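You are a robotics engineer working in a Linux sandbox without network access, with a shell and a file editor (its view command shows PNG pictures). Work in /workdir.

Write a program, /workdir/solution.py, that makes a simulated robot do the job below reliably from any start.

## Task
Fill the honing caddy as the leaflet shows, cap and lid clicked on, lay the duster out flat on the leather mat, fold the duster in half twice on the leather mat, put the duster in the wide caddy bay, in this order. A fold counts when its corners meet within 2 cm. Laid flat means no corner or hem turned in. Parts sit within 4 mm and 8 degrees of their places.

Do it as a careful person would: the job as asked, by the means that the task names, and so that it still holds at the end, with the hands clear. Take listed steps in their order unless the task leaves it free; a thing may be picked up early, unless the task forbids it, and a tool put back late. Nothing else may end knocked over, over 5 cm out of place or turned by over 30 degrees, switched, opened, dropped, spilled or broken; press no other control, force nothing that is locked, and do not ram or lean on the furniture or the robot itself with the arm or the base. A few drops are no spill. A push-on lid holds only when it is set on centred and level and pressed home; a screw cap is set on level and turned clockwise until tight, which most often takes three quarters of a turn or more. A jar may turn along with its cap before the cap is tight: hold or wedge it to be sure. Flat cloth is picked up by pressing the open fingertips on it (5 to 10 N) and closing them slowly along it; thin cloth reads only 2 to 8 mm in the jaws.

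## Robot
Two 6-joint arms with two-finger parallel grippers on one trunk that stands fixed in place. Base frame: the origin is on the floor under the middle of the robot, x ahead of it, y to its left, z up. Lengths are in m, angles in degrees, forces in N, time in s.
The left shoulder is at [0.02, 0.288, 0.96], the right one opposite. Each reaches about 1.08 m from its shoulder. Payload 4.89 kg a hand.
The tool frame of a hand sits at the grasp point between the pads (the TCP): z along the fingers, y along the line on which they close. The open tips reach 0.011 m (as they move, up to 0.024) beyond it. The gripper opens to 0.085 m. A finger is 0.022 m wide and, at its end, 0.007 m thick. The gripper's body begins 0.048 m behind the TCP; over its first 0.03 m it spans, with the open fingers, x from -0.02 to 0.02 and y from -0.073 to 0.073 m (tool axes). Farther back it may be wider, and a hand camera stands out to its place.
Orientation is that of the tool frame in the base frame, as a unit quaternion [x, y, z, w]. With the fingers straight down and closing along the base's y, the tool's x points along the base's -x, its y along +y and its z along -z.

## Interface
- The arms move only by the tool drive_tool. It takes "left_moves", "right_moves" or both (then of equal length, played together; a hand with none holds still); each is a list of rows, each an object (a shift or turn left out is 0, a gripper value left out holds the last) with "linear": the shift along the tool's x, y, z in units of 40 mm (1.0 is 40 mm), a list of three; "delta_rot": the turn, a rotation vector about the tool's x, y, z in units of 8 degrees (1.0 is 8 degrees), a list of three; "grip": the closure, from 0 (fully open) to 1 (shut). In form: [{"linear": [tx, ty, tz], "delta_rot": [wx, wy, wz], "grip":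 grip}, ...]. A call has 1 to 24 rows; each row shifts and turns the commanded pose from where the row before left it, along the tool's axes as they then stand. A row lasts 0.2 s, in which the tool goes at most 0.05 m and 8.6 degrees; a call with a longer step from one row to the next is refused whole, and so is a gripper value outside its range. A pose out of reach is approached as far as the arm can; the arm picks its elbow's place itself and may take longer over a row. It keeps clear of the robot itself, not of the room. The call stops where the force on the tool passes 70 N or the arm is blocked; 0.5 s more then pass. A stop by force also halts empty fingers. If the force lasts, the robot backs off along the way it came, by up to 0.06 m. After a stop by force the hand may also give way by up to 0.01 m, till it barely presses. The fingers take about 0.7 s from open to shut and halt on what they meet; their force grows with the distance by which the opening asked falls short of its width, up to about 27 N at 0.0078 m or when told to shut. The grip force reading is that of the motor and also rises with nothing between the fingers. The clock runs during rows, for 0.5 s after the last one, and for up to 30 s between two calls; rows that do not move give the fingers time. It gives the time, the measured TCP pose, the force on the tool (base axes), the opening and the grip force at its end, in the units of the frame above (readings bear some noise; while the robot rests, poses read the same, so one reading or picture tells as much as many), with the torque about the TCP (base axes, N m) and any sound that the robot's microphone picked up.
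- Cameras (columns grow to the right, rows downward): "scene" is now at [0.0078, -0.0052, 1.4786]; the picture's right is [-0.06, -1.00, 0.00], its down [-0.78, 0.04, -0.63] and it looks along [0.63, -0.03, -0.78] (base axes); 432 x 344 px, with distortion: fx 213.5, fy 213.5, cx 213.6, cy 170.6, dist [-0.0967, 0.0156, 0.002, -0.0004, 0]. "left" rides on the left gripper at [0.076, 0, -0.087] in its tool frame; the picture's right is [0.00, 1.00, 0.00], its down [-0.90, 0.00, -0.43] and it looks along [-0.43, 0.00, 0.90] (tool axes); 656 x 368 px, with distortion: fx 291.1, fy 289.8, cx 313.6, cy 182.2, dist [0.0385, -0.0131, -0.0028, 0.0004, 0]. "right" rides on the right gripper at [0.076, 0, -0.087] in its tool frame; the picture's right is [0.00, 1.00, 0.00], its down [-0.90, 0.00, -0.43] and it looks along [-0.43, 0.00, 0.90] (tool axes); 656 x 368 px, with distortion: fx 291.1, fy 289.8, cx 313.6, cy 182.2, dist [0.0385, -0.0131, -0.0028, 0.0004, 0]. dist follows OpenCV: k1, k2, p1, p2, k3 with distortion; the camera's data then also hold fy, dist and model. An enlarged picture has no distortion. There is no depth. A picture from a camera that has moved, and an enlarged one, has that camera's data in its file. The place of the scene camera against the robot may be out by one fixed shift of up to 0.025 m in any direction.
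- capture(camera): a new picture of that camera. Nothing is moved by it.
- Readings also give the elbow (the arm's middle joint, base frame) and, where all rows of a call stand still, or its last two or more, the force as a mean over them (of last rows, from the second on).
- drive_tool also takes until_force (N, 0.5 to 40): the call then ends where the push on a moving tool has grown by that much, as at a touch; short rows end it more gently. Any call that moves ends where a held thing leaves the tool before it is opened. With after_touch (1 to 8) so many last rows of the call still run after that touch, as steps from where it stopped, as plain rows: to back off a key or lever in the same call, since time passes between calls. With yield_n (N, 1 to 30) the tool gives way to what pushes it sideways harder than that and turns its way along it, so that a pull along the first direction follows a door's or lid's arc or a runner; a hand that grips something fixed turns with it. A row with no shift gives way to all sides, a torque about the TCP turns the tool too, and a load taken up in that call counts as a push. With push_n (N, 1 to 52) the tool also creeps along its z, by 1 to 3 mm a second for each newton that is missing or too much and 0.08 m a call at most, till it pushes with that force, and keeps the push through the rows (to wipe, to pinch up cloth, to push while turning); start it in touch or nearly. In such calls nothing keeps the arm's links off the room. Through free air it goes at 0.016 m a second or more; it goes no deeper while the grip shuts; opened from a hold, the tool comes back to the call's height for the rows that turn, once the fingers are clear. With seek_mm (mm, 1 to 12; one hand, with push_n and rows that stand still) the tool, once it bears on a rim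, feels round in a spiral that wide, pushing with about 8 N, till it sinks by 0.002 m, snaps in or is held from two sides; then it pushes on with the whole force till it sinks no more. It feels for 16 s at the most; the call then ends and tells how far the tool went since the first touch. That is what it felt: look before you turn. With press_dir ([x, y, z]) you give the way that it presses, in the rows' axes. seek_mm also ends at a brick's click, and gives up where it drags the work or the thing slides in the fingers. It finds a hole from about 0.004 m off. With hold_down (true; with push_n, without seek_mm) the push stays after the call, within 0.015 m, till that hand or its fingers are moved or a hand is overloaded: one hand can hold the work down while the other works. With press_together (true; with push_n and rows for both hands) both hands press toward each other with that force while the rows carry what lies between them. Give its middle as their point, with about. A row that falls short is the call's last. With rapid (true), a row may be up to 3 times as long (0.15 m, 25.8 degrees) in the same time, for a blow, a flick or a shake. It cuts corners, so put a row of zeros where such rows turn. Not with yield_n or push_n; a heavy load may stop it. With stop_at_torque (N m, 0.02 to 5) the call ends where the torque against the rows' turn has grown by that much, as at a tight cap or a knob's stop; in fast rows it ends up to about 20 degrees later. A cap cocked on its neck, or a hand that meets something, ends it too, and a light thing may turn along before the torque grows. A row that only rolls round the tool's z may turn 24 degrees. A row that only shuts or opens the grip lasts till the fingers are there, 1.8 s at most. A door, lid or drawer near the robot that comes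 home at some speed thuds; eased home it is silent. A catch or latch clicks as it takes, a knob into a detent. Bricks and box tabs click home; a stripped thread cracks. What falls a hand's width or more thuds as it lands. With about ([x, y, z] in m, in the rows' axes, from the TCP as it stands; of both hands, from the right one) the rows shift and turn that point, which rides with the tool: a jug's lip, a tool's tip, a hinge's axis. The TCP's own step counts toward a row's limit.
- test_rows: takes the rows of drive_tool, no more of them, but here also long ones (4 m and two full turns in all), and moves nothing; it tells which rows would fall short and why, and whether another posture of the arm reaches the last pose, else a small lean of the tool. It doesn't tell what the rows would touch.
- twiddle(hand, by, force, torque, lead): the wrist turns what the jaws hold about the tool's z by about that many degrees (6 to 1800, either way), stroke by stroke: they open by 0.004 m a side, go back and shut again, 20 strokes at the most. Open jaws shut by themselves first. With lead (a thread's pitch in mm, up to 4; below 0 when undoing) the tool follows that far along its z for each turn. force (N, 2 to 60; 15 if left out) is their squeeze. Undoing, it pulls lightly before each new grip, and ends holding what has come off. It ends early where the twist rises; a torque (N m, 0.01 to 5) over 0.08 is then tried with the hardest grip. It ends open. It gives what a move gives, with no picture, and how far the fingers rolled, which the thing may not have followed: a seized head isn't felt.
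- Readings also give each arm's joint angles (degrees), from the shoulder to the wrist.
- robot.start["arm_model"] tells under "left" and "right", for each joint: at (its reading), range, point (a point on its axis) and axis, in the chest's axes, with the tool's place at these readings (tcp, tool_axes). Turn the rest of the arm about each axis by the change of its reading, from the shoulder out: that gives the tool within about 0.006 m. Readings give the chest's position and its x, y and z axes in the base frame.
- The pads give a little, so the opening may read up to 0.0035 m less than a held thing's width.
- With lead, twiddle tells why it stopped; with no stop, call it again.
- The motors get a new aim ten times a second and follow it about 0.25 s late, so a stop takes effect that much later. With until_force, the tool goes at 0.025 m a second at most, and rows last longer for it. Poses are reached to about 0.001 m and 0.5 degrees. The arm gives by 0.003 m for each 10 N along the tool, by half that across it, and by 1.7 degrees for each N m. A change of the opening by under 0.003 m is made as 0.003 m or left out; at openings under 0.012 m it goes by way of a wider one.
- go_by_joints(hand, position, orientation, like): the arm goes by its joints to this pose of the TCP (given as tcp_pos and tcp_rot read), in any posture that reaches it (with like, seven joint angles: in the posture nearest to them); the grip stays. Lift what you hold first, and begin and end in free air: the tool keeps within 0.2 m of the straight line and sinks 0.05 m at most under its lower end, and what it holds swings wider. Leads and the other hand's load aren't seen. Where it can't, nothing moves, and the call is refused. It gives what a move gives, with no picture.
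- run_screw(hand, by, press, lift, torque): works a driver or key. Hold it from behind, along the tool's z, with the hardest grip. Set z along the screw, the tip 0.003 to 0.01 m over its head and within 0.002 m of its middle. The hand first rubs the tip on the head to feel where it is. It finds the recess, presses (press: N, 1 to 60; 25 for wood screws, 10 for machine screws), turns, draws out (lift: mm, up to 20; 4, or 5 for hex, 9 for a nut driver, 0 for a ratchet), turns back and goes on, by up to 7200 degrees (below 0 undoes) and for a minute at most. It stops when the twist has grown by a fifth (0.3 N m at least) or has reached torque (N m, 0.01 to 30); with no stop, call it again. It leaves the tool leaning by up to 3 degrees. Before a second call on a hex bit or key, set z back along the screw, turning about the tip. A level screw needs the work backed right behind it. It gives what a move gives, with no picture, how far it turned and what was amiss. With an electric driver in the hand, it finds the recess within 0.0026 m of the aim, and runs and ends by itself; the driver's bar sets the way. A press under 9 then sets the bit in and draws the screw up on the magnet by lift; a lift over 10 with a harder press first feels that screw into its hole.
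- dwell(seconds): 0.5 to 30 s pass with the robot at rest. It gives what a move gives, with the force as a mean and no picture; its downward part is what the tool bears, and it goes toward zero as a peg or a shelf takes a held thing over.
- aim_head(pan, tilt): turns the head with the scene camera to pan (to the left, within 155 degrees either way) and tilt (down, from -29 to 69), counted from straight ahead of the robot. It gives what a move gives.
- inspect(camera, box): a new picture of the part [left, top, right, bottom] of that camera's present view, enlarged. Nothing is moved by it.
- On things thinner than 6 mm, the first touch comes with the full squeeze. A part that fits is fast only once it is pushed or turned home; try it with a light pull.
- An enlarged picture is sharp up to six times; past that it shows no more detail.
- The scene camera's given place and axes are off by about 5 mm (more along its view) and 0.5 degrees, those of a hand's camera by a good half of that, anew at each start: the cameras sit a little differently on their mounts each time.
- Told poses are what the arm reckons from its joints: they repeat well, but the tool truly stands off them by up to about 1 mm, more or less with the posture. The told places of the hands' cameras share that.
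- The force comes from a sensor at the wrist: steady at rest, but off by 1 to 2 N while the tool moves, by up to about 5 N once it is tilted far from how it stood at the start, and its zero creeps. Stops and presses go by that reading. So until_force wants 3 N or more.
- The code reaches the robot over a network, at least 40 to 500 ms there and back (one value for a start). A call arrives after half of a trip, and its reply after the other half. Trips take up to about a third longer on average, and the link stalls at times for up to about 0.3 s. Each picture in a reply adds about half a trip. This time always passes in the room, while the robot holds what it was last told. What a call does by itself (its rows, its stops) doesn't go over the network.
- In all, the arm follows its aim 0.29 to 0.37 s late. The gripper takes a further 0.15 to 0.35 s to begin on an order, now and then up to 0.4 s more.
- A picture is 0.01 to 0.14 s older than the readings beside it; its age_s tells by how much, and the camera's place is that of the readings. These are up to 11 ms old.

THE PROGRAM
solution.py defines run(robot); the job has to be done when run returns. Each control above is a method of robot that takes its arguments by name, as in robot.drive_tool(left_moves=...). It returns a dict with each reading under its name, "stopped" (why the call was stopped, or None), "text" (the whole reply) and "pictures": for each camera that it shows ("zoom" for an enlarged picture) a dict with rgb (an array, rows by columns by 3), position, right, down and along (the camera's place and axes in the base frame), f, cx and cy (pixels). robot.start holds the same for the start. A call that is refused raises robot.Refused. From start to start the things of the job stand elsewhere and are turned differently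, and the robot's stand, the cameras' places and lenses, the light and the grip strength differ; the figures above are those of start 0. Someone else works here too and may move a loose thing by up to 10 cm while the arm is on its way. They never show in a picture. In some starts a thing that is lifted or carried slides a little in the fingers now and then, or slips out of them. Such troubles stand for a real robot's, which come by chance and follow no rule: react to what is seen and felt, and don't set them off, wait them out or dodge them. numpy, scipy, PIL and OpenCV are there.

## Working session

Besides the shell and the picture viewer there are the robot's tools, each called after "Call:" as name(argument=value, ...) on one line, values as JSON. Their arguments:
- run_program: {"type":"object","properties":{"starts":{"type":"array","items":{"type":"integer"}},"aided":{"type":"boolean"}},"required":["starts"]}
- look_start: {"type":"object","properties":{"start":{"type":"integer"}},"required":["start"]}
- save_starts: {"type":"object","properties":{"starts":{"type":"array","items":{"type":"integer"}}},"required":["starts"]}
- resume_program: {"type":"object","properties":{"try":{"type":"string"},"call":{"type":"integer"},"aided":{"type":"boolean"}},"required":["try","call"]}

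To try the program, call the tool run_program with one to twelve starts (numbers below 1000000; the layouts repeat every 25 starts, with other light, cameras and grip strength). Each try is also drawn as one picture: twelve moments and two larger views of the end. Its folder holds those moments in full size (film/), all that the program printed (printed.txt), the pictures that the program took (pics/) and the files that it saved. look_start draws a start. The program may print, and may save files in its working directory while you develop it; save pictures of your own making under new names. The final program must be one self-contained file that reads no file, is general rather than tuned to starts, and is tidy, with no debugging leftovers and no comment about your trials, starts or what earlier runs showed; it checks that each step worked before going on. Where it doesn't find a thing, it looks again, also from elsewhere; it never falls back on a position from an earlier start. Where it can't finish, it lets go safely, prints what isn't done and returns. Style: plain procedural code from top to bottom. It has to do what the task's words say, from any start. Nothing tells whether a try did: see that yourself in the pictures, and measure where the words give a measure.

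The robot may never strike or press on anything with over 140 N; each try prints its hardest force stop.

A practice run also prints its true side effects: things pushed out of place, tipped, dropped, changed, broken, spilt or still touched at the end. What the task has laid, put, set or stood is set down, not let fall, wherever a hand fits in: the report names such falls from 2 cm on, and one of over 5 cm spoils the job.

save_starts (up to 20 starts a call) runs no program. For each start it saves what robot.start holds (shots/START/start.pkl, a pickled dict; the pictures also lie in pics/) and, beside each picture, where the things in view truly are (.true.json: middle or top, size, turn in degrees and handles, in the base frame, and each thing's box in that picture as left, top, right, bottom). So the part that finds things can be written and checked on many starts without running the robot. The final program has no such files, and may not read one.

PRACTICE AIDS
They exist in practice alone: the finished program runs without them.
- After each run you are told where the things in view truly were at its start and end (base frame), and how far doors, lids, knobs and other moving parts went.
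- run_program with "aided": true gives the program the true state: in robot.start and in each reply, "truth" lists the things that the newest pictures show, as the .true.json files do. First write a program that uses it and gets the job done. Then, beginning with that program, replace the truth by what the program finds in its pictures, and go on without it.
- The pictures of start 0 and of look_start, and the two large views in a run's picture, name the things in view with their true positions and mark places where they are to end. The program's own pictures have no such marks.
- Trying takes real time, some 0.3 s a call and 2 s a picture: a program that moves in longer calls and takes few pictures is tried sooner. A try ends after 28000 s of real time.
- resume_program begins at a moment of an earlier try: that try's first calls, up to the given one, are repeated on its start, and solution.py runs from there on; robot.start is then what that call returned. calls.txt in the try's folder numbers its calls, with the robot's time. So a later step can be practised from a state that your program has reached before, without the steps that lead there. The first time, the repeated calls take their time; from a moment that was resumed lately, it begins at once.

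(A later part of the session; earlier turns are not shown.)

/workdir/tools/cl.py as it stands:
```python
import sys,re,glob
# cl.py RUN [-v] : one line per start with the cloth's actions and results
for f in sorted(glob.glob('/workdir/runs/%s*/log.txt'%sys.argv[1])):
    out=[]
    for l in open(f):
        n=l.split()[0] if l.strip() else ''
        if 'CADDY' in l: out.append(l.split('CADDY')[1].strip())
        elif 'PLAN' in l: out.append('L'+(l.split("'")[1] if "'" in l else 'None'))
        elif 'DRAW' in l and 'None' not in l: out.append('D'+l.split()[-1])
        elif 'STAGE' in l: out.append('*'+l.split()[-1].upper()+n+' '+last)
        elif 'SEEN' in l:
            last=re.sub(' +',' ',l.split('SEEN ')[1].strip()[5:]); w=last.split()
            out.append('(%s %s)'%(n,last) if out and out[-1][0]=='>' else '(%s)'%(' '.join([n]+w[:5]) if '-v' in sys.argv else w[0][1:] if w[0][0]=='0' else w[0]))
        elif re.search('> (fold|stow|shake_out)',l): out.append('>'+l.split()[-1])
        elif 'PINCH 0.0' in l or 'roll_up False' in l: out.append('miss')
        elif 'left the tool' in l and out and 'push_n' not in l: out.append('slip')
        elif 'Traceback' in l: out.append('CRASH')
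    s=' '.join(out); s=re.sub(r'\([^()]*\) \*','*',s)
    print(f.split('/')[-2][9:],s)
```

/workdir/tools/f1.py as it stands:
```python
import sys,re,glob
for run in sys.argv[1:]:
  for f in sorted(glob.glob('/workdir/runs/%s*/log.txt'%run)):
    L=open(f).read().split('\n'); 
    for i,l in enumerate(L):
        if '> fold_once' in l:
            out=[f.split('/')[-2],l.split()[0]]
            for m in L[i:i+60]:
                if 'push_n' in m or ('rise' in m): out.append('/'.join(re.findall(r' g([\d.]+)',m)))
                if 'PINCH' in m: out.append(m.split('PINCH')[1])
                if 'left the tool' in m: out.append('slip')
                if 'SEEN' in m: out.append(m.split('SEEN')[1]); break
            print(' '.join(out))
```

Call:
run_program(starts=[122,123,125,128,129,130,133,102,134,135,136,137], aided=true)

```text
start 122: the program ran to its end; ended at 477 s after 217 calls; force stops 0; side effects: none; picture: runs/058_start122/film.png
truly, at the start (base frame, m): honing caddy middle [0.846, -0.213, 0.755], turned -44.0 degrees; coarse bench stone middle [0.766, -0.35, 0.761], turned -44.0 degrees; coarse slip stone middle [0.842, -0.447, 0.746], turned 0.0 degrees; medium bench stone middle [0.666, -0.223, 0.761], turned -44.0 degrees; medium slip stone middle [0.693, -0.32, 0.746], turned -135.0 degrees; fine bench stone middle [0.72, -0.392, 0.761], turned 136.0 degrees; fine slip stone middle [0.605, -0.259, 0.746], turned 45.0 degrees; brass wire brush middle [0.974, -0.482, 0.746], turned -132.0 degrees; honing oil bottle middle [1.122, -0.404, 0.79], turned -95.0 degrees; polishing paste pot middle [1.045, -0.341, 0.764], turned -26.0 degrees; nozzle cap middle [0.612, -0.128, 0.754], turned 59.0 degrees; paste pot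 lid middle [0.569, -0.162, 0.746], turned -42.0 degrees; duster middle [0.439, 0.0, 0.754], its own corners [[0.549, -0.026, 0.754], [0.486, -0.068, 0.741], [0.297, 0.005, 0.747], [0.471, 0.101, 0.741]], 43% lying open; leather mat top [0.686, 0.127, 0.743], turned -45.0 degrees; wide caddy bay top [0.793, -0.162, 0.748], turned -44.0 degrees
truly, at the end (base frame, m): honing caddy middle [0.846, -0.213, 0.755], turned -44.0 degrees; coarse bench stone middle [0.766, -0.35, 0.761], turned -44.0 degrees; coarse slip stone middle [0.842, -0.447, 0.746], turned 0.0 degrees; medium bench stone middle [0.666, -0.223, 0.761], turned -44.0 degrees; medium slip stone middle [0.693, -0.32, 0.746], turned -135.0 degrees; fine bench stone middle [0.72, -0.392, 0.761], turned 136.0 degrees; fine slip stone middle [0.605, -0.259, 0.746], turned 45.0 degrees; brass wire brush middle [0.974, -0.482, 0.746], turned -132.0 degrees; honing oil bottle middle [1.122, -0.404, 0.79], turned -95.0 degrees; polishing paste pot middle [1.045, -0.341, 0.764], turned -26.0 degrees; nozzle cap middle [0.612, -0.128, 0.754], turned 59.0 degrees; paste pot lid middle [0.569, -0.162, 0.746], turned -42.0 degrees; duster middle [0.776, -0.173, 0.751], its own corners [[0.779, -0.091, 0.749], [0.781, -0.092, 0.757], [0.797, -0.097, 0.753], [0.779, -0.093, 0.749]], 27% lying open; leather mat top [0.686, 0.127, 0.743], turned -45.0 degrees; wide caddy bay top [0.793, -0.162, 0.748], turned -44.0 degrees
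Not done: coarse bench stone in its place, medium bench stone in its place, fine bench stone in its place, fine slip stone in its place, medium slip stone in its place, coarse slip stone in its place, brush in its place, pot in its place, bottle in its place, lid in its place, cap in its place, duster laid flat, duster folded once, duster folded twice, duster put in the bay.
calls 217 real 1578 cpu 21

start 123: the program ran to its end; ended at 374 s after 161 calls; force stops 0; side effects: none; picture: runs/058_start123/film.png
truly, at the start (base frame, m): honing caddy middle [0.825, -0.251, 0.755], turned -43.0 degrees; coarse bench stone middle [0.723, -0.366, 0.761], turned -49.0 degrees; coarse slip stone middle [0.766, -0.487, 0.746], turned -135.0 degrees; medium bench stone middle [0.596, -0.226, 0.761], turned -48.0 degrees; medium slip stone middle [0.661, -0.379, 0.746], turned 0.0 degrees; fine bench stone middle [0.808, -0.452, 0.761], turned -48.0 degrees; fine slip stone middle [0.57, -0.275, 0.746], turned 45.0 degrees; brass wire brush middle [0.972, -0.431, 0.746], turned -161.0 degrees; honing oil bottle middle [0.987, -0.519, 0.79], turned -117.0 degrees; polishing paste pot middle [1.118, -0.367, 0.764], turned -46.0 degrees; nozzle cap middle [0.52, -0.038, 0.754], turned 50.0 degrees; paste pot lid middle [0.474, -0.188, 0.746], turned -103.0 degrees; duster middle [0.405, -0.051, 0.756], its own corners [[0.507, -0.086, 0.755], [0.459, -0.119, 0.742], [0.304, 0.009, 0.741], [0.465, 0.022, 0.741]], 38% lying open; leather mat top [0.651, 0.092, 0.743], turned -45.0 degrees; wide caddy bay top [0.772, -0.201, 0.748], turned -43.0 degrees
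truly, at the end (base frame, m): honing caddy middle [0.825, -0.251, 0.755], turned -43.0 degrees; coarse bench stone middle [0.723, -0.366, 0.761], turned -49.0 degrees; coarse slip stone middle [0.766, -0.487, 0.746], turned -135.0 degrees; medium bench stone middle [0.596, -0.226, 0.761], turned -48.0 degrees; medium slip stone middle [0.661, -0.379, 0.746], turned 0.0 degrees; fine bench stone middle [0.808, -0.452, 0.761], turned -48.0 degrees; fine slip stone middle [0.57, -0.275, 0.746], turned 45.0 degrees; brass wire brush middle [0.972, -0.431, 0.746], turned -161.0 degrees; honing oil bottle middle [0.987, -0.519, 0.79], turned -117.0 degrees; polishing paste pot middle [1.118, -0.367, 0.764], turned -46.0 degrees; nozzle cap middle [0.526, -0.018, 0.749], turned 0.0 degrees; paste pot lid middle [0.474, -0.188, 0.746], turned -103.0 degrees; duster middle [0.649, 0.086, 0.744], its own corners [[0.825, 0.089, 0.744], [0.655, -0.081, 0.744], [0.476, 0.082, 0.744], [0.649, 0.256, 0.744]], 100% lying open; leather mat top [0.651, 0.092, 0.743], turned -45.0 degrees; wide caddy bay top [0.772, -0.201, 0.748], turned -43.0 degrees
Not done: coarse bench stone in its place, medium bench stone in its place, fine bench stone in its place, fine slip stone in its place, medium slip stone in its place, coarse slip stone in its place, brush in its place, pot in its place, bottle in its place, lid in its place, cap in its place, duster laid flat, duster folded once, duster folded twice, duster put in the bay.
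calls 161 real 1222 cpu 22

start 125: the program ran to its end; ended at 409 s after 180 calls; force stops 0; side effects: none; picture: runs/058_start125/film.png
truly, at the start (base frame, m): honing caddy middle [0.845, -0.231, 0.755], turned -42.0 degrees; coarse bench stone middle [0.736, -0.326, 0.761], turned -47.0 degrees; coarse slip stone middle [0.796, -0.433, 0.746], turned 0.0 degrees; medium bench stone middle [0.613, -0.2, 0.761], turned -38.0 degrees; medium slip stone middle [0.698, -0.377, 0.746], turned -135.0 degrees; fine bench stone middle [0.939, -0.603, 0.761], turned -161.0 degrees; fine slip stone middle [0.623, -0.312, 0.746], turned -135.0 degrees; brass wire brush middle [0.87, -0.542, 0.746], turned -129.0 degrees; honing oil bottle middle [1.028, -0.412, 0.79], turned 98.0 degrees; polishing paste pot middle [1.102, -0.459, 0.764], turned 71.0 degrees; nozzle cap middle [0.577, -0.114, 0.754], turned -62.0 degrees; paste pot lid middle [0.487, -0.163, 0.746], turned 53.0 degrees; duster middle [0.421, -0.048, 0.754], its own corners [[0.529, -0.089, 0.749], [0.482, -0.117, 0.744], [0.306, -0.001, 0.741], [0.477, 0.046, 0.741]], 41% lying open; leather mat top [0.651, 0.092, 0.743], turned -45.0 degrees; wide caddy bay top [0.79, -0.182, 0.748], turned -42.0 degrees
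truly, at the end (base frame, m): honing caddy middle [0.845, -0.231, 0.755], turned -42.0 degrees; coarse bench stone middle [0.736, -0.326, 0.761], turned -47.0 degrees; coarse slip stone middle [0.796, -0.433, 0.746], turned 0.0 degrees; medium bench stone middle [0.613, -0.2, 0.761], turned -38.0 degrees; medium slip stone middle [0.698, -0.377, 0.746], turned -135.0 degrees; fine bench stone middle [0.939, -0.603, 0.761], turned -161.0 degrees; fine slip stone middle [0.623, -0.312, 0.746], turned -135.0 degrees; brass wire brush middle [0.87, -0.542, 0.746], turned -129.0 degrees; honing oil bottle middle [1.028, -0.412, 0.79], turned 98.0 degrees; polishing paste pot middle [1.102, -0.459, 0.764], turned 71.0 degrees; nozzle cap middle [0.575, -0.116, 0.754], turned -60.0 degrees; paste pot lid middle [0.487, -0.163, 0.746], turned 53.0 degrees; duster middle [0.783, -0.183, 0.752], its own corners [[0.817, -0.113, 0.75], [0.785, -0.106, 0.749], [0.783, -0.101, 0.75], [0.782, -0.098, 0.751]], 28% lying open; leather mat top [0.651, 0.092, 0.743], turned -45.0 degrees; wide caddy bay top [0.79, -0.182, 0.748], turned -42.0 degrees
Not done: coarse bench stone in its place, medium bench stone in its place, fine bench stone in its place, fine slip stone in its place, medium slip stone in its place, coarse slip stone in its place, brush in its place, pot in its place, bottle in its place, lid in its place, cap in its place, duster laid flat, duster folded once, duster folded twice, duster put in the bay.
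calls 180 real 1563 cpu 19

start 128: the program ran to its end; ended at 391 s after 195 calls; force stops 0; side effects: none; picture: runs/058_start128/film.png
truly, at the start (base frame, m): honing caddy middle [0.903, -0.193, 0.755], turned -47.0 degrees; coarse bench stone middle [0.779, -0.276, 0.761], turned -46.0 degrees; coarse slip stone middle [0.855, -0.391, 0.746], turned 0.0 degrees; medium bench stone middle [0.69, -0.197, 0.761], turned -41.0 degrees; medium slip stone middle [0.752, -0.324, 0.746], turned -135.0 degrees; fine bench stone middle [0.873, -0.358, 0.761], turned -46.0 degrees; fine slip stone middle [0.663, -0.233, 0.746], turned 0.0 degrees; brass wire brush middle [0.96, -0.434, 0.746], turned -139.0 degrees; honing oil bottle middle [1.024, -0.452, 0.79], turned 156.0 degrees; polishing paste pot middle [1.1, -0.368, 0.764], turned -112.0 degrees; nozzle cap middle [0.669, -0.046, 0.754], turned -24.0 degrees; paste pot lid middle [0.584, -0.115, 0.746], turned -23.0 degrees; duster middle [0.492, 0.023, 0.754], its own corners [[0.6, -0.018, 0.749], [0.553, -0.046, 0.744], [0.377, 0.07, 0.741], [0.547, 0.117, 0.741]], 41% lying open; leather mat top [0.721, 0.162, 0.743], turned -45.0 degrees; wide caddy bay top [0.853, -0.139, 0.748], turned -47.0 degrees
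truly, at the end (base frame, m): honing caddy middle [0.903, -0.193, 0.755], turned -47.0 degrees; coarse bench stone middle [0.779, -0.276, 0.761], turned -46.0 degrees; coarse slip stone middle [0.855, -0.391, 0.746], turned 0.0 degrees; medium bench stone middle [0.69, -0.197, 0.761], turned -41.0 degrees; medium slip stone middle [0.752, -0.324, 0.746], turned -135.0 degrees; fine bench stone middle [0.873, -0.358, 0.761], turned -46.0 degrees; fine slip stone middle [0.663, -0.233, 0.746], turned 0.0 degrees; brass wire brush middle [0.96, -0.434, 0.746], turned -139.0 degrees; honing oil bottle middle [1.024, -0.452, 0.79], turned 156.0 degrees; polishing paste pot middle [1.1, -0.368, 0.764], turned -112.0 degrees; nozzle cap middle [0.669, -0.047, 0.754], turned -26.0 degrees; paste pot lid middle [0.584, -0.115, 0.746], turned -23.0 degrees; duster middle [0.847, -0.15, 0.752], its own corners [[0.85, -0.072, 0.756], [0.866, -0.071, 0.749], [0.866, -0.069, 0.75], [0.846, -0.073, 0.75]], 26% lying open; leather mat top [0.721, 0.162, 0.743], turned -45.0 degrees; wide caddy bay top [0.853, -0.139, 0.748], turned -47.0 degrees
Not done: coarse bench stone in its place, medium bench stone in its place, fine bench stone in its place, fine slip stone in its place, medium slip stone in its place, coarse slip stone in its place, brush in its place, pot in its place, bottle in its place, lid in its place, cap in its place.
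calls 195 real 1555 cpu 20

start 129: the program ran to its end; ended at 446 s after 208 calls; force stops 0; side effects: none; picture: runs/058_start129/film.png
truly, at the start (base frame, m): honing caddy middle [0.825, -0.261, 0.755], turned -42.0 degrees; coarse bench stone middle [0.746, -0.381, 0.761], turned -38.0 degrees; coarse slip stone middle [0.807, -0.495, 0.746], turned -135.0 degrees; medium bench stone middle [0.622, -0.268, 0.761], turned -38.0 degrees; medium slip stone middle [0.707, -0.426, 0.746], turned 0.0 degrees; fine bench stone middle [1.006, -0.477, 0.761], turned -74.0 degrees; fine slip stone middle [0.564, -0.292, 0.746], turned -135.0 degrees; brass wire brush middle [0.905, -0.528, 0.746], turned -145.0 degrees; honing oil bottle middle [1.024, -0.37, 0.79], turned -45.0 degrees; polishing paste pot middle [1.096, -0.403, 0.764], turned -76.0 degrees; nozzle cap middle [0.583, -0.111, 0.754], turned -167.0 degrees; paste pot lid middle [0.495, -0.175, 0.746], turned -115.0 degrees; duster middle [0.407, -0.077, 0.755], its own corners [[0.514, -0.102, 0.752], [0.467, -0.132, 0.746], [0.295, -0.036, 0.741], [0.454, 0.014, 0.741]], 39% lying open; leather mat top [0.651, 0.092, 0.743], turned -45.0 degrees; wide caddy bay top [0.771, -0.211, 0.748], turned -42.0 degrees
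truly, at the end (base frame, m): honing caddy middle [0.825, -0.261, 0.755], turned -42.0 degrees; coarse bench stone middle [0.746, -0.381, 0.761], turned -38.0 degrees; coarse slip stone middle [0.807, -0.495, 0.746], turned -135.0 degrees; medium bench stone middle [0.622, -0.268, 0.761], turned -38.0 degrees; medium slip stone middle [0.707, -0.426, 0.746], turned 0.0 degrees; fine bench stone middle [1.006, -0.477, 0.761], turned -74.0 degrees; fine slip stone middle [0.564, -0.292, 0.746], turned -135.0 degrees; brass wire brush middle [0.905, -0.528, 0.746], turned -145.0 degrees; honing oil bottle middle [1.024, -0.37, 0.79], turned -45.0 degrees; polishing paste pot middle [1.096, -0.403, 0.764], turned -76.0 degrees; nozzle cap middle [0.583, -0.111, 0.754], turned -167.0 degrees; paste pot lid middle [0.495, -0.175, 0.746], turned -115.0 degrees; duster middle [0.758, -0.215, 0.751], its own corners [[0.76, -0.141, 0.759], [0.759, -0.135, 0.749], [0.758, -0.131, 0.75], [0.75, -0.133, 0.75]], 27% lying open; leather mat top [0.651, 0.092, 0.743], turned -45.0 degrees; wide caddy bay top [0.771, -0.211, 0.748], turned -42.0 degrees
Not done: coarse bench stone in its place, medium bench stone in its place, fine bench stone in its place, fine slip stone in its place, medium slip stone in its place, coarse slip stone in its place, brush in its place, pot in its place, bottle in its place, lid in its place, cap in its place.
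calls 208 real 1603 cpu 23

start 130: the program ran to its end; ended at 498 s after 241 calls; force stops 0; side effects: none; picture: runs/058_start130/film.png
truly, at the start (base frame, m): honing caddy middle [0.891, -0.177, 0.755], turned -45.0 degrees; coarse bench stone middle [0.6, -0.198, 0.761], turned -45.0 degrees; coarse slip stone middle [0.853, -0.433, 0.746], turned -135.0 degrees; medium bench stone middle [0.735, -0.227, 0.761], turned -35.0 degrees; medium slip stone middle [0.747, -0.297, 0.746], turned -135.0 degrees; fine bench stone middle [0.855, -0.341, 0.761], turned 148.0 degrees; fine slip stone middle [0.667, -0.216, 0.746], turned 0.0 degrees; brass wire brush middle [0.987, -0.439, 0.746], turned -137.0 degrees; honing oil bottle middle [1.122, -0.276, 0.79], turned 79.0 degrees; polishing paste pot middle [1.053, -0.34, 0.764], turned 85.0 degrees; nozzle cap middle [0.64, -0.042, 0.754], turned 143.0 degrees; paste pot lid middle [0.579, -0.082, 0.746], turned 148.0 degrees; duster middle [0.474, 0.017, 0.757], its own corners [[0.582, -0.002, 0.752], [0.532, -0.042, 0.741], [0.353, 0.046, 0.741], [0.514, 0.104, 0.741]], 35% lying open; leather mat top [0.721, 0.162, 0.743], turned -45.0 degrees; wide caddy bay top [0.839, -0.125, 0.748], turned -45.0 degrees
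truly, at the end (base frame, m): honing caddy middle [0.891, -0.177, 0.755], turned -45.0 degrees; coarse bench stone middle [0.6, -0.198, 0.761], turned -45.0 degrees; coarse slip stone middle [0.853, -0.433, 0.746], turned -135.0 degrees; medium bench stone middle [0.735, -0.227, 0.761], turned -35.0 degrees; medium slip stone middle [0.747, -0.297, 0.746], turned -135.0 degrees; fine bench stone middle [0.855, -0.341, 0.761], turned 148.0 degrees; fine slip stone middle [0.667, -0.216, 0.746], turned 0.0 degrees; brass wire brush middle [0.987, -0.439, 0.746], turned -137.0 degrees; honing oil bottle middle [1.122, -0.276, 0.79], turned 79.0 degrees; polishing paste pot middle [1.053, -0.34, 0.764], turned 85.0 degrees; nozzle cap middle [0.64, -0.042, 0.754], turned 143.0 degrees; paste pot lid middle [0.579, -0.082, 0.746], turned 148.0 degrees; duster middle [0.824, -0.124, 0.752], its own corners [[0.836, -0.047, 0.752], [0.857, -0.065, 0.751], [0.842, -0.048, 0.75], [0.842, -0.044, 0.751]], 26% lying open; leather mat top [0.721, 0.162, 0.743], turned -45.0 degrees; wide caddy bay top [0.839, -0.125, 0.748], turned -45.0 degrees
Not done: coarse bench stone in its place, medium bench stone in its place, fine bench stone in its place, fine slip stone in its place, medium slip stone in its place, coarse slip stone in its place, brush in its place, pot in its place, bottle in its place, lid in its place, cap in its place, duster laid flat, duster folded once, duster folded twice, duster put in the bay.
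calls 241 real 1691 cpu 24

start 133: the program ran to its end; ended at 503 s after 229 calls; force stops 0; side effects: none; picture: runs/058_start133/film.png
truly, at the start (base frame, m): honing caddy middle [0.818, -0.24, 0.755], turned -45.0 degrees; coarse bench stone middle [0.735, -0.384, 0.761], turned -43.0 degrees; coarse slip stone middle [0.831, -0.477, 0.746], turned 0.0 degrees; medium bench stone middle [0.576, -0.134, 0.761], turned -111.0 degrees; medium slip stone middle [0.701, -0.432, 0.746], turned 45.0 degrees; fine bench stone middle [0.784, -0.54, 0.761], turned -48.0 degrees; fine slip stone middle [0.625, -0.262, 0.746], turned 0.0 degrees; brass wire brush middle [0.948, -0.444, 0.746], turned -134.0 degrees; honing oil bottle middle [1.019, -0.524, 0.79], turned 46.0 degrees; polishing paste pot middle [1.086, -0.441, 0.764], turned -119.0 degrees; nozzle cap middle [0.675, -0.309, 0.754], turned -111.0 degrees; paste pot lid middle [0.535, -0.237, 0.746], turned 152.0 degrees; duster middle [0.387, -0.039, 0.754], its own corners [[0.498, -0.07, 0.752], [0.438, -0.119, 0.741], [0.253, -0.055, 0.729], [0.415, 0.081, 0.741]], 45% lying open; leather mat top [0.651, 0.092, 0.743], turned -45.0 degrees; wide caddy bay top [0.766, -0.188, 0.748], turned -45.0 degrees
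truly, at the end (base frame, m): honing caddy middle [0.818, -0.24, 0.755], turned -45.0 degrees; coarse bench stone middle [0.735, -0.384, 0.761], turned -43.0 degrees; coarse slip stone middle [0.831, -0.477, 0.746], turned 0.0 degrees; medium bench stone middle [0.576, -0.134, 0.761], turned -111.0 degrees; medium slip stone middle [0.701, -0.432, 0.746], turned 45.0 degrees; fine bench stone middle [0.784, -0.54, 0.761], turned -48.0 degrees; fine slip stone middle [0.625, -0.262, 0.746], turned 0.0 degrees; brass wire brush middle [0.948, -0.444, 0.746], turned -134.0 degrees; honing oil bottle middle [1.019, -0.524, 0.79], turned 46.0 degrees; polishing paste pot middle [1.086, -0.441, 0.764], turned -119.0 degrees; nozzle cap middle [0.675, -0.309, 0.754], turned -111.0 degrees; paste pot lid middle [0.535, -0.237, 0.746], turned 152.0 degrees; duster middle [0.753, -0.186, 0.751], its own corners [[0.766, -0.109, 0.756], [0.763, -0.107, 0.749], [0.762, -0.105, 0.752], [0.762, -0.104, 0.755]], 27% lying open; leather mat top [0.651, 0.092, 0.743], turned -45.0 degrees; wide caddy bay top [0.766, -0.188, 0.748], turned -45.0 degrees
Not done: coarse bench stone in its place, medium bench stone in its place, fine bench stone in its place, fine slip stone in its place, medium slip stone in its place, coarse slip stone in its place, brush in its place, pot in its place, bottle in its place, lid in its place, cap in its place.
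calls 229 real 1727 cpu 26

start 102: the program ran to its end; ended at 325 s after 133 calls; force stops 0; side effects: none; picture: runs/058_start102/film.png
truly, at the start (base frame, m): honing caddy middle [0.893, -0.218, 0.755], turned 134.0 degrees; coarse bench stone middle [0.785, -0.323, 0.761], turned -52.0 degrees; coarse slip stone middle [0.838, -0.469, 0.746], turned 0.0 degrees; medium bench stone middle [0.552, -0.223, 0.761], turned -42.0 degrees; medium slip stone middle [0.759, -0.384, 0.746], turned 0.0 degrees; fine bench stone middle [0.711, -0.392, 0.761], turned -48.0 degrees; fine slip stone middle [0.647, -0.116, 0.746], turned 45.0 degrees; brass wire brush middle [0.976, -0.434, 0.746], turned -125.0 degrees; honing oil bottle middle [1.073, -0.441, 0.79], turned 107.0 degrees; polishing paste pot middle [1.023, -0.535, 0.764], turned -127.0 degrees; nozzle cap middle [0.58, -0.086, 0.754], turned 7.0 degrees; paste pot lid middle [0.683, -0.234, 0.746], turned -64.0 degrees; duster middle [0.473, -0.036, 0.758], its own corners [[0.577, -0.062, 0.754], [0.516, -0.1, 0.75], [0.368, 0.012, 0.741], [0.538, 0.022, 0.741]], 35% lying open; leather mat top [0.686, 0.127, 0.743], turned -45.0 degrees; wide caddy bay top [0.944, -0.271, 0.748], turned 134.0 degrees
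truly, at the end (base frame, m): honing caddy middle [0.893, -0.218, 0.755], turned 134.0 degrees; coarse bench stone middle [0.785, -0.323, 0.761], turned -52.0 degrees; coarse slip stone middle [0.838, -0.469, 0.746], turned 0.0 degrees; medium bench stone middle [0.552, -0.223, 0.761], turned -42.0 degrees; medium slip stone middle [0.759, -0.384, 0.746], turned 0.0 degrees; fine bench stone middle [0.711, -0.392, 0.761], turned -48.0 degrees; fine slip stone middle [0.647, -0.116, 0.746], turned 45.0 degrees; brass wire brush middle [0.976, -0.434, 0.746], turned -125.0 degrees; honing oil bottle middle [1.073, -0.441, 0.79], turned 107.0 degrees; polishing paste pot middle [1.023, -0.535, 0.764], turned -127.0 degrees; nozzle cap middle [0.58, -0.086, 0.754], turned 7.0 degrees; paste pot lid middle [0.683, -0.234, 0.746], turned -64.0 degrees; duster middle [0.647, 0.076, 0.744], its own corners [[0.494, 0.021, 0.747], [0.586, 0.238, 0.744], [0.809, 0.137, 0.744], [0.708, -0.084, 0.751]], 99% lying open; leather mat top [0.686, 0.127, 0.743], turned -45.0 degrees; wide caddy bay top [0.944, -0.271, 0.748], turned 134.0 degrees
Not done: coarse bench stone in its place, medium bench stone in its place, fine bench stone in its place, fine slip stone in its place, medium slip stone in its place, coarse slip stone in its place, brush in its place, pot in its place, bottle in its place, lid in its place, cap in its place, duster laid flat, duster folded once, duster folded twice, duster put in the bay.
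calls 133 real 1226 cpu 15

start 134: the program ran to its end; ended at 374 s after 184 calls; force stops 0; side effects: none; picture: runs/058_start134/film.png
truly, at the start (base frame, m): honing caddy middle [0.888, -0.176, 0.755], turned -44.0 degrees; coarse bench stone middle [0.791, -0.298, 0.761], turned -46.0 degrees; coarse slip stone middle [0.889, -0.381, 0.746], turned 0.0 degrees; medium bench stone middle [0.698, -0.178, 0.761], turned -51.0 degrees; medium slip stone middle [0.765, -0.32, 0.746], turned 0.0 degrees; fine bench stone middle [0.833, -0.446, 0.761], turned -52.0 degrees; fine slip stone middle [0.624, -0.195, 0.746], turned 0.0 degrees; brass wire brush middle [1.023, -0.418, 0.746], turned -139.0 degrees; honing oil bottle middle [1.13, -0.387, 0.79], turned 33.0 degrees; polishing paste pot middle [1.067, -0.471, 0.764], turned -176.0 degrees; nozzle cap middle [0.634, -0.04, 0.754], turned -16.0 degrees; paste pot lid middle [0.606, -0.097, 0.746], turned -143.0 degrees; duster middle [0.466, 0.028, 0.755], its own corners [[0.573, 0.006, 0.75], [0.531, -0.033, 0.743], [0.359, 0.069, 0.741], [0.514, 0.134, 0.741]], 43% lying open; leather mat top [0.721, 0.162, 0.743], turned -45.0 degrees; wide caddy bay top [0.836, -0.125, 0.748], turned -44.0 degrees
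truly, at the end (base frame, m): honing caddy middle [0.888, -0.176, 0.755], turned -44.0 degrees; coarse bench stone middle [0.791, -0.298, 0.761], turned -46.0 degrees; coarse slip stone middle [0.889, -0.381, 0.746], turned 0.0 degrees; medium bench stone middle [0.698, -0.178, 0.761], turned -51.0 degrees; medium slip stone middle [0.765, -0.32, 0.746], turned 0.0 degrees; fine bench stone middle [0.833, -0.446, 0.761], turned -52.0 degrees; fine slip stone middle [0.624, -0.195, 0.746], turned 0.0 degrees; brass wire brush middle [1.023, -0.418, 0.746], turned -139.0 degrees; honing oil bottle middle [1.13, -0.387, 0.79], turned 33.0 degrees; polishing paste pot middle [1.067, -0.471, 0.764], turned -176.0 degrees; nozzle cap middle [0.634, -0.04, 0.754], turned -16.0 degrees; paste pot lid middle [0.606, -0.097, 0.746], turned -143.0 degrees; duster middle [0.795, 0.143, 0.759], its own corners [[0.798, 0.179, 0.748], [0.824, 0.186, 0.754], [0.727, 0.081, 0.744], [0.752, 0.141, 0.744]], 25% lying open; leather mat top [0.721, 0.162, 0.743], turned -45.0 degrees; wide caddy bay top [0.836, -0.125, 0.748], turned -44.0 degrees
Not done: coarse bench stone in its place, medium bench stone in its place, fine bench stone in its place, fine slip stone in its place, medium slip stone in its place, coarse slip stone in its place, brush in its place, pot in its place, bottle in its place, lid in its place, cap in its place, duster laid flat, duster folded once, duster folded twice, duster put in the bay.
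calls 184 real 1528 cpu 18

start 135: the program ran to its end; ended at 323 s after 150 calls; force stops 0; side effects: none; picture: runs/058_start135/film.png
truly, at the start (base frame, m): honing caddy middle [0.912, -0.152, 0.755], turned -48.0 degrees; coarse bench stone middle [0.754, -0.349, 0.761], turned 136.0 degrees; coarse slip stone middle [0.862, -0.406, 0.746], turned 0.0 degrees; medium bench stone middle [0.694, -0.152, 0.761], turned -38.0 degrees; medium slip stone middle [0.746, -0.277, 0.746], turned -135.0 degrees; fine bench stone middle [0.85, -0.306, 0.761], turned -54.0 degrees; fine slip stone middle [0.648, -0.177, 0.746], turned -135.0 degrees; brass wire brush middle [0.972, -0.424, 0.746], turned -128.0 degrees; honing oil bottle middle [1.111, -0.344, 0.79], turned -124.0 degrees; polishing paste pot middle [0.997, -0.515, 0.764], turned -168.0 degrees; nozzle cap middle [0.691, -0.227, 0.754], turned 119.0 degrees; paste pot lid middle [0.605, -0.086, 0.746], turned 0.0 degrees; duster middle [0.47, 0.04, 0.755], its own corners [[0.567, -0.025, 0.754], [0.504, -0.042, 0.75], [0.339, 0.075, 0.741], [0.518, 0.16, 0.744]], 47% lying open; leather mat top [0.721, 0.162, 0.743], turned -45.0 degrees; wide caddy bay top [0.863, -0.097, 0.748], turned -48.0 degrees
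truly, at the end (base frame, m): honing caddy middle [0.912, -0.152, 0.755], turned -48.0 degrees; coarse bench stone middle [0.754, -0.349, 0.761], turned 136.0 degrees; coarse slip stone middle [0.862, -0.406, 0.746], turned 0.0 degrees; medium bench stone middle [0.694, -0.152, 0.761], turned -38.0 degrees; medium slip stone middle [0.746, -0.277, 0.746], turned -135.0 degrees; fine bench stone middle [0.85, -0.306, 0.761], turned -54.0 degrees; fine slip stone middle [0.648, -0.177, 0.746], turned -135.0 degrees; brass wire brush middle [0.972, -0.424, 0.746], turned -128.0 degrees; honing oil bottle middle [1.111, -0.344, 0.79], turned -124.0 degrees; polishing paste pot middle [0.997, -0.515, 0.764], turned -168.0 degrees; nozzle cap middle [0.691, -0.227, 0.754], turned 119.0 degrees; paste pot lid middle [0.605, -0.086, 0.746], turned 0.0 degrees; duster middle [0.727, 0.143, 0.746], its own corners [[0.574, 0.118, 0.744], [0.708, 0.287, 0.744], [0.895, 0.177, 0.747], [0.757, -0.025, 0.745]], 92% lying open; leather mat top [0.721, 0.162, 0.743], turned -45.0 degrees; wide caddy bay top [0.863, -0.097, 0.748], turned -48.0 degrees
Not done: coarse bench stone in its place, medium bench stone in its place, fine bench stone in its place, fine slip stone in its place, medium slip stone in its place, coarse slip stone in its place, brush in its place, pot in its place, bottle in its place, lid in its place, cap in its place, duster laid flat, duster folded once, duster folded twice, duster put in the bay.
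calls 150 real 1218 cpu 19

start 136: the program ran to its end; ended at 352 s after 178 calls; force stops 0; side effects: none; picture: runs/058_start136/film.png
truly, at the start (base frame, m): honing caddy middle [0.821, -0.231, 0.755], turned -48.0 degrees; coarse bench stone middle [0.493, -0.235, 0.761], turned -40.0 degrees; coarse slip stone middle [0.815, -0.481, 0.746], turned -135.0 degrees; medium bench stone middle [0.658, -0.283, 0.761], turned -31.0 degrees; medium slip stone middle [0.701, -0.416, 0.746], turned -135.0 degrees; fine bench stone middle [0.748, -0.38, 0.761], turned -60.0 degrees; fine slip stone middle [0.608, -0.299, 0.746], turned 0.0 degrees; brass wire brush middle [0.898, -0.546, 0.746], turned -152.0 degrees; honing oil bottle middle [0.984, -0.411, 0.79], turned 106.0 degrees; polishing paste pot middle [1.078, -0.456, 0.764], turned 125.0 degrees; nozzle cap middle [0.617, -0.135, 0.754], turned -137.0 degrees; paste pot lid middle [0.533, -0.185, 0.746], turned 18.0 degrees; duster middle [0.415, -0.044, 0.756], its own corners [[0.51, -0.092, 0.754], [0.453, -0.107, 0.746], [0.275, -0.004, 0.742], [0.494, 0.047, 0.744]], 44% lying open; leather mat top [0.651, 0.092, 0.743], turned -45.0 degrees; wide caddy bay top [0.772, -0.176, 0.748], turned -48.0 degrees
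truly, at the end (base frame, m): honing caddy middle [0.821, -0.231, 0.755], turned -48.0 degrees; coarse bench stone middle [0.493, -0.235, 0.761], turned -40.0 degrees; coarse slip stone middle [0.815, -0.481, 0.746], turned -135.0 degrees; medium bench stone middle [0.658, -0.283, 0.761], turned -31.0 degrees; medium slip stone middle [0.701, -0.416, 0.746], turned -135.0 degrees; fine bench stone middle [0.748, -0.38, 0.761], turned -60.0 degrees; fine slip stone middle [0.608, -0.299, 0.746], turned 0.0 degrees; brass wire brush middle [0.898, -0.546, 0.746], turned -152.0 degrees; honing oil bottle middle [0.984, -0.411, 0.79], turned 106.0 degrees; polishing paste pot middle [1.078, -0.456, 0.764], turned 125.0 degrees; nozzle cap middle [0.617, -0.135, 0.754], turned -137.0 degrees; paste pot lid middle [0.533, -0.185, 0.746], turned 18.0 degrees; duster middle [0.737, 0.044, 0.756], its own corners [[0.708, -0.052, 0.744], [0.74, 0.059, 0.745], [0.719, 0.16, 0.744], [0.745, -0.043, 0.744]], 26% lying open; leather mat top [0.651, 0.092, 0.743], turned -45.0 degrees; wide caddy bay top [0.772, -0.176, 0.748], turned -48.0 degrees
Not done: coarse bench stone in its place, medium bench stone in its place, fine bench stone in its place, fine slip stone in its place, medium slip stone in its place, coarse slip stone in its place, brush in its place, pot in its place, bottle in its place, lid in its place, cap in its place, duster laid flat, duster folded once, duster folded twice, duster put in the bay.
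calls 178 real 1537 cpu 16

start 137: the program ran to its end; ended at 401 s after 198 calls; force stops 0; side effects: none; picture: runs/058_start137/film.png
truly, at the start (base frame, m): honing caddy middle [0.808, -0.246, 0.755], turned -43.0 degrees; coarse bench stone middle [0.536, -0.167, 0.761], turned 134.0 degrees; coarse slip stone middle [0.742, -0.39, 0.746], turned -135.0 degrees; medium bench stone middle [0.614, -0.256, 0.761], turned -42.0 degrees; medium slip stone middle [0.705, -0.419, 0.746], turned 0.0 degrees; fine bench stone middle [0.984, -0.519, 0.761], turned -104.0 degrees; fine slip stone middle [0.589, -0.313, 0.746], turned 0.0 degrees; brass wire brush middle [0.876, -0.518, 0.746], turned -149.0 degrees; honing oil bottle middle [0.932, -0.598, 0.79], turned -168.0 degrees; polishing paste pot middle [1.092, -0.37, 0.764], turned 76.0 degrees; nozzle cap middle [0.552, -0.098, 0.754], turned -91.0 degrees; paste pot lid middle [0.498, -0.204, 0.746], turned -36.0 degrees; duster middle [0.397, -0.06, 0.755], its own corners [[0.501, -0.1, 0.747], [0.452, -0.127, 0.745], [0.266, -0.019, 0.741], [0.458, 0.005, 0.741]], 38% lying open; leather mat top [0.651, 0.092, 0.743], turned -45.0 degrees; wide caddy bay top [0.754, -0.196, 0.748], turned -43.0 degrees
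truly, at the end (base frame, m): honing caddy middle [0.808, -0.246, 0.755], turned -43.0 degrees; coarse bench stone middle [0.536, -0.167, 0.761], turned 134.0 degrees; coarse slip stone middle [0.742, -0.39, 0.746], turned -135.0 degrees; medium bench stone middle [0.614, -0.256, 0.761], turned -42.0 degrees; medium slip stone middle [0.705, -0.419, 0.746], turned 0.0 degrees; fine bench stone middle [0.984, -0.519, 0.761], turned -104.0 degrees; fine slip stone middle [0.589, -0.313, 0.746], turned 0.0 degrees; brass wire brush middle [0.876, -0.518, 0.746], turned -149.0 degrees; honing oil bottle middle [0.932, -0.598, 0.79], turned -168.0 degrees; polishing paste pot middle [1.092, -0.37, 0.764], turned 76.0 degrees; nozzle cap middle [0.552, -0.098, 0.754], turned -91.0 degrees; paste pot lid middle [0.498, -0.204, 0.746], turned -36.0 degrees; duster middle [0.742, -0.194, 0.751], its own corners [[0.747, -0.115, 0.751], [0.754, -0.117, 0.75], [0.753, -0.118, 0.749], [0.75, -0.113, 0.749]], 27% lying open; leather mat top [0.651, 0.092, 0.743], turned -45.0 degrees; wide caddy bay top [0.754, -0.196, 0.748], turned -43.0 degrees
Not done: coarse bench stone in its place, medium bench stone in its place, fine bench stone in its place, fine slip stone in its place, medium slip stone in its place, coarse slip stone in its place, brush in its place, pot in its place, bottle in its place, lid in its place, cap in its place.
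calls 198 real 1490 cpu 23
```

```bash
cd /workdir; python tools/cl.py 058 | sed 's/XY \[[^]]*\]//g'; python tools/f2.py 058 | grep -v down; grep -h VAR runs/058*/log.txt | tr '\n' ' '; python tools/f1.py 058 | sed 's/4[0-9.]*\/4[0-9.]* //g' | cut -c1-110
```

```text
102 False real 57 (.30) L-1 (.40) L+1 (.46) L+1 (.73) D-u94 (.83) D+u123 (1.00)
122 False real 64 (.40) L-1 (.78) D+u97 (.87) D+u64 (.90) L+1 (.89) D-u110 (1.00) D+u66 (1.03) D+v57 (1.02) D-v28 *FLAT#145 1.03 243/7 248/7 248/3 248/6  3D 349 >fold_once *ONCE#168 0.51 121/3 248/4 123/4 247/4  3D 247 >fold_again *TWICE#191 0.26 121/3 126/11 126/5 118/8  3D 14 >stow (#216 0.27 122/9 117/2 123/17 144/11  3D 19)
123 False real 56 (.34) L-1 (.64) L+1 (.69) L-1 (.79) D+v61 (.84) D+u56 (.98) DS289:10 (1.01) DS295:11 (.97) D-u21 (1.01)
125 False real 63 (.38) L+1 (.51) L+1 (.86) D-v68 (.98) D+v90 (1.02) DS296:7 *FLAT#110 1.02 246/4 248/4 244/6 245/6  3D 345 >fold_once *ONCE#131 0.51 124/1 247/4 122/3 246/2  3D 246 >fold_again slip *TWICE#154 0.25 123/3 128/9 121/9 117/3  3D 16 >stow (#179 0.27 119/3 130/7 128/20 138/11  3D 38)
128 False real 54 (.38) L+1 (.51) L+1 (.80) D-u125 (.98) D-v61 (.99) D+u82 (1.01) D+v57 *FLAT#124 1.02 244/3 247/3 247/7 246/3  3D 351 >fold_once *ONCE#146 0.51 123/2 249/5 122/5 245/2  3D 248 >fold_again slip *TWICE#169 0.24 124/2 121/7 122/8 111/4  3D 14 >stow *BAY#194 0.25 119/6 118/3 117/9 135/13  3D 20
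129 False real 61 (.36) L+1 (.76) L-1 (.89) D+u134 (.99) L+1 (.91) D-u105 (1.01) D+u70 *FLAT#139 1.02 244/5 248/7 245/3 244/6  3D 349 >fold_once *ONCE#159 0.51 120/2 248/5 123/5 247/3  3D 247 >fold_again *TWICE#182 0.25 123/2 128/7 124/16 113/11  3D 20 >stow *BAY#207 0.25 119/3 120/3 126/3 123/6  3D 15
130 False real 61 (.32) L-1 (.52) L+1 (.69) L+1 (.69) L+1 (.97) D-u71 (1.00) D+u59 (.96) D+v20 (.96) D-u84 (1.01) D+u60 *FLAT#171 1.01 247/11 247/5 248/4 240/7  3D 342 >fold_once *ONCE#192 0.51 121/8 248/9 123/2 242/4  3D 244 >fold_again slip *TWICE#215 0.26 122/4 126/6 124/9 122/2  3D 15 >stow (#240 0.27 126/23 138/19 117/8 114/3  3D 27)
133 False real 62 (.41) L+1 (.73) L-1 slip (.93) D+u101 (1.00) D+u59 (1.00) D+u45 (1.01) L+1 (.82) D-u118 (1.01) D+u57 *FLAT#160 1.03 243/3 247/5 248/3 249/8  3D 350 >fold_once *ONCE#180 0.52 120/2 249/3 125/3 248/3  3D 249 >fold_again *TWICE#203 0.26 125/4 124/5 123/5 122/7  3D 8 >stow *BAY#228 0.27 120/8 125/5 126/4 130/4  3D 7
134 False real 51 (.40) L+1 (.80) D-u121 (.99) D+u68 *FLAT#70 1.02 244/5 248/3 246/3 245/3  3D 349 >fold_once *ONCE#90 0.51 121/3 247/4 123/4 247/4  3D 247 >fold_again slip *TWICE#113 0.26 122/3 133/11 126/16 120/15  3D 23 >stow (#138 0.27 99/9 119/32 154/30 153/48  3D 8) >shake_out (#154 0.24 118/10 76/4 168/16 133/15  3D 110) L+1 (.24)
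135 False real 50 (.44) L+1 (.61) L-1 (.70) L+1 (.83) L-1 (.71) D+u123 (.88) D+v71 (.92)
136 False real 53 (.41) L-1 (.90) D+u64 *FLAT#60 1.01 245/7 250/3 245/5 240/9  3D 342 >fold_once *ONCE#83 0.51 122/4 250/8 122/4 251/17  3D 249 >fold_again slip *TWICE#106 0.26 126/3 123/6 120/4 127/3  3D 10 >stow (#131 0.26 105/12 120/10 142/15 136/28  3D 7) >shake_out (#148 0.29 155/25 131/14 155/13 97/23  3D 128) L+1 (.24)
137 False real 50 (.34) L+1 (.69) L-1 (.61) L+1 (.93) D-u33 (1.01) D+v29 *FLAT#127 1.02 242/5 246/4 248/3 249/6  3D 346 >fold_once *ONCE#149 0.51 121/4 250/6 124/4 244/4  3D 246 >fold_again slip *TWICE#172 0.26 121/3 133/12 128/12 121/4  3D 21 >stow *BAY#197 0.26 123/3 123/1 126/8 127/6  3D 7
058_start122 #145
   F1 [0,0,-1]       [4,-2,-1]     
   fold_a seen   [58,122,4]       [-2,1,0]       [1,-2,6]       [-8,9,7]       max 14
   stow   held   [56,129,4]       [1,-4,0]       [4,-4,5]       [-6,10,7]      max 17
   stow   near   [79,-13,5]       [0,-1,-1]      [22,-11,-1]    [0,-1,7]       max 25
   stow   over   [152,-70,8]      [0,-1,0]       [17,9,24]      [-3,1,8]       max 31
   stow   seen   [217,-87,9]      [2,-1,0]       [17,9,4]       [3,1,8]        max 19
058_start125 #110
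   F1 [-1,-6,-1]     [-1,4,-2]     
   fold_a seen   [55,122,6]       [0,-4,-1]      [-4,-4,2]      [-6,11,-1]     max 16
   stow   held   [57,126,5]       [-2,-8,0]      [-1,-5,2]      [-5,12,0]      max 20
   stow   near   [75,22,5]        [1,-6,0]       [25,-14,0]     [-5,3,1]       max 34
   stow   over   [156,-31,8]      [6,-3,3]       [27,9,23]      [-1,0,-1]      max 37
   stow   seen   [230,-41,11]     [5,-2,-1]      [32,15,0]      [-3,1,1]       max 37
058_start128 #124
   F1 [2,-4,0]       [4,-2,-2]     
   fold_a seen   [58,122,4]       [-2,0,-1]      [-6,4,4]       [-11,9,-1]     max 14
   stow   held   [55,125,3]       [1,-3,0]       [-8,10,7]      [-12,13,0]     max 20
   stow   near   [91,7,3]         [1,-3,0]       [-10,-3,1]     [-14,-5,0]     max 15
   stow   over   [192,-45,12]     [1,-2,-1]      [-11,-8,8]     [-9,-16,-6]    max 19
   stow   seen   [263,-60,9]      [2,-1,-1]      [-9,-13,6]     [-11,-17,0]    max 20
058_start129 #139
   F1 [-2,-1,-1]     [2,-2,-2]     
   fold_a seen   [58,120,4]       [-2,-1,-1]     [5,-4,10]      [-4,10,-1]     max 19
   stow   held   [59,126,3]       [-3,-6,0]      [2,-1,8]       [-3,13,0]      max 19
   stow   near   [72,-5,4]        [2,-4,-1]      [7,-10,1]      [-7,0,0]       max 17
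   stow   over   [157,-68,4]      [5,-3,1]       [7,-7,17]      [-3,-7,-1]     max 20
   stow   seen   [232,-81,9]      [4,-2,-1]      [9,-6,9]       [-4,-7,0]      max 15
058_start130 #171
   F1 [-4,2,-1]      [-2,8,-3]     
   fold_a seen   [55,122,7]       [-1,0,-1]      [-1,-11,-1]    [-8,2,0]       max 14
   stow   held   [52,129,5]       [2,-7,0]       [2,-15,0]      [-9,3,1]       max 21
   stow   near   [91,3,5]         [1,-5,-1]      [15,-21,1]     [-9,-3,1]      max 30
   stow   over   [162,-46,14]     [3,-3,0]       [19,-6,18]     [-3,-6,-2]     max 29
   stow   seen   [231,-59,11]     [3,-3,-1]      [26,-4,0]      [-2,-6,1]      max 28
058_start133 #160
   F1 [2,-1,-4]      [2,-3,0]      
   fold_a seen   [56,119,8]       [0,1,-4]       [0,-3,2]       [-2,3,2]       max 7
   stow   held   [56,125,6]       [1,-4,-2]      [-2,7,4]       [0,10,2]       max 14
   stow   near   [70,9,6]         [2,0,-2]       [1,-1,2]       [-1,2,2]       max 5
   stow   over   [146,-47,8]      [7,0,-4]       [1,0,8]        [-3,2,2]       max 13
   stow   seen   [218,-60,12]     [2,-1,-4]      [6,0,4]        [0,1,2]        max 9
058_start134 #70
   F1 [0,1,-4]       [0,3,-1]      
   fold_a seen   [51,125,4]       [5,-3,-1]      [9,-8,0]       [-8,7,0]       max 22
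   stow   held   [53,129,4]       [3,-7,-1]      [5,0,0]        [-6,9,0]       max 18
   stow   near   [72,-6,4]        [4,-2,-1]      [8,-1,-1]      [-4,0,0]       max 12
   stow   over   [151,-64,7]      [4,1,0]        [7,5,4]        [-1,-2,0]      max 11
   stow   seen   [224,-76,9]      [2,2,-1]       [4,3,-1]       [-2,-3,1]      max 8
058_start136 #60
   F1 [3,-8,0]       [0,-4,0]      
   fold_a seen   [50,128,4]       [5,-9,0]       [-2,-8,5]      [-2,-4,5]      max 10
   stow   held   [46,138,4]       [9,-18,0]      [-2,-4,6]      [-3,0,3]       max 21
   stow   near   [80,18,5]        [5,-4,-1]      [2,-4,3]       [-1,-2,3]      max 7
   stow   over   [156,-35,4]      [5,0,2]        [-5,1,15]      [-5,1,4]       max 16
   stow   seen   [214,-53,9]      [5,-1,0]       [7,-2,4]       [0,-1,4]       max 8
058_start137 #127
   F1 [-2,1,-7]      [0,2,0]       
   fold_a seen   [53,126,6]       [1,-5,-2]      [4,-9,-2]      [-11,6,0]      max 21
   stow   held   [54,131,5]       [1,-9,-1]      [4,-4,-1]      [-5,7,1]       max 17
   stow   near   [76,-7,5]        [4,-5,-1]      [8,-4,-1]      [-4,-1,0]      max 12
   stow   over   [146,-60,9]      [11,-5,-3]     [7,0,7]        [0,-4,1]       max 12
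   stow   seen   [215,-72,9]      [6,-2,0]       [6,0,1]        [-1,-4,2]      max 8
#191 VAR 0.046 #194  VAR lean 0.6 #154 VAR 0.058 #157  VAR lean 0.6 #169 VAR 0.046 #172  VAR lean 0.45 #182 VAR 0.058 #185  VAR lean 0.6 #215 VAR 0.046 #218  VAR lean 0.6 #203 VAR 0.058 #206  VAR lean 0.6 #113 VAR 0.046 #116  VAR lean 0.6 #106 VAR 0.046 #109  VAR lean 0.6 #172 VAR 0.058 #175  VAR lean 0.6 058_start122 #145 2.0/2.0  ok r2.0/31N l2.0/30N  area 0.51 121/3 2123/4 2XY [245   5 248   0 248 245] 3D 247
058_start125 #110 2.4/2.0  ok r2.0/40N l2.4/6N  area 0.51 124/1 2122/3 246/2 XY [236   6 246   4 242 240] 3D 2
058_start128 #124 2.9/2.5  ok r2.5/9N l2.1/31N  area 0.51 123/2 249/5 122/5 245/2 XY [245   4 247   4 248 243]
058_start129 #139 2.1/2.1  ok r2.1/42N l2.1/11N  area 0.51 120/2 248/5 123/5 247/3 XY [247   2 245   3 248 245
058_start130 #171  ok r1.9/22N l1.9/22N  area 0.51 121/8 248/9 123/2 2XY [  8 236   4 242 244 234] 3D 244
058_start133 #160 2.0/2.0  ok r2.0/43N l2.0/43N  area 0.52 120/2 249/3 125/3 248/3 XY [248   3 246   4 250 245
058_start134 #70 1.9/1.9  ok r1.9/42N l1.9/42N  area 0.51 121/3 2123/4 2XY [  3 245   1 247 248 244] 3D 247
058_start136 #60 4.5/2.1  ok r2.1/32N l2.1/32N  area 0.51 122/4 250/8 122/4 251/17 XY [246   4 242   8 250 238
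058_start137 #127 4.0/2.0  ok r2.0/28N l2.0/29N  area 0.51 121/4 250/6 122XY [  2 244   2 245 246 243] 3D 246
```

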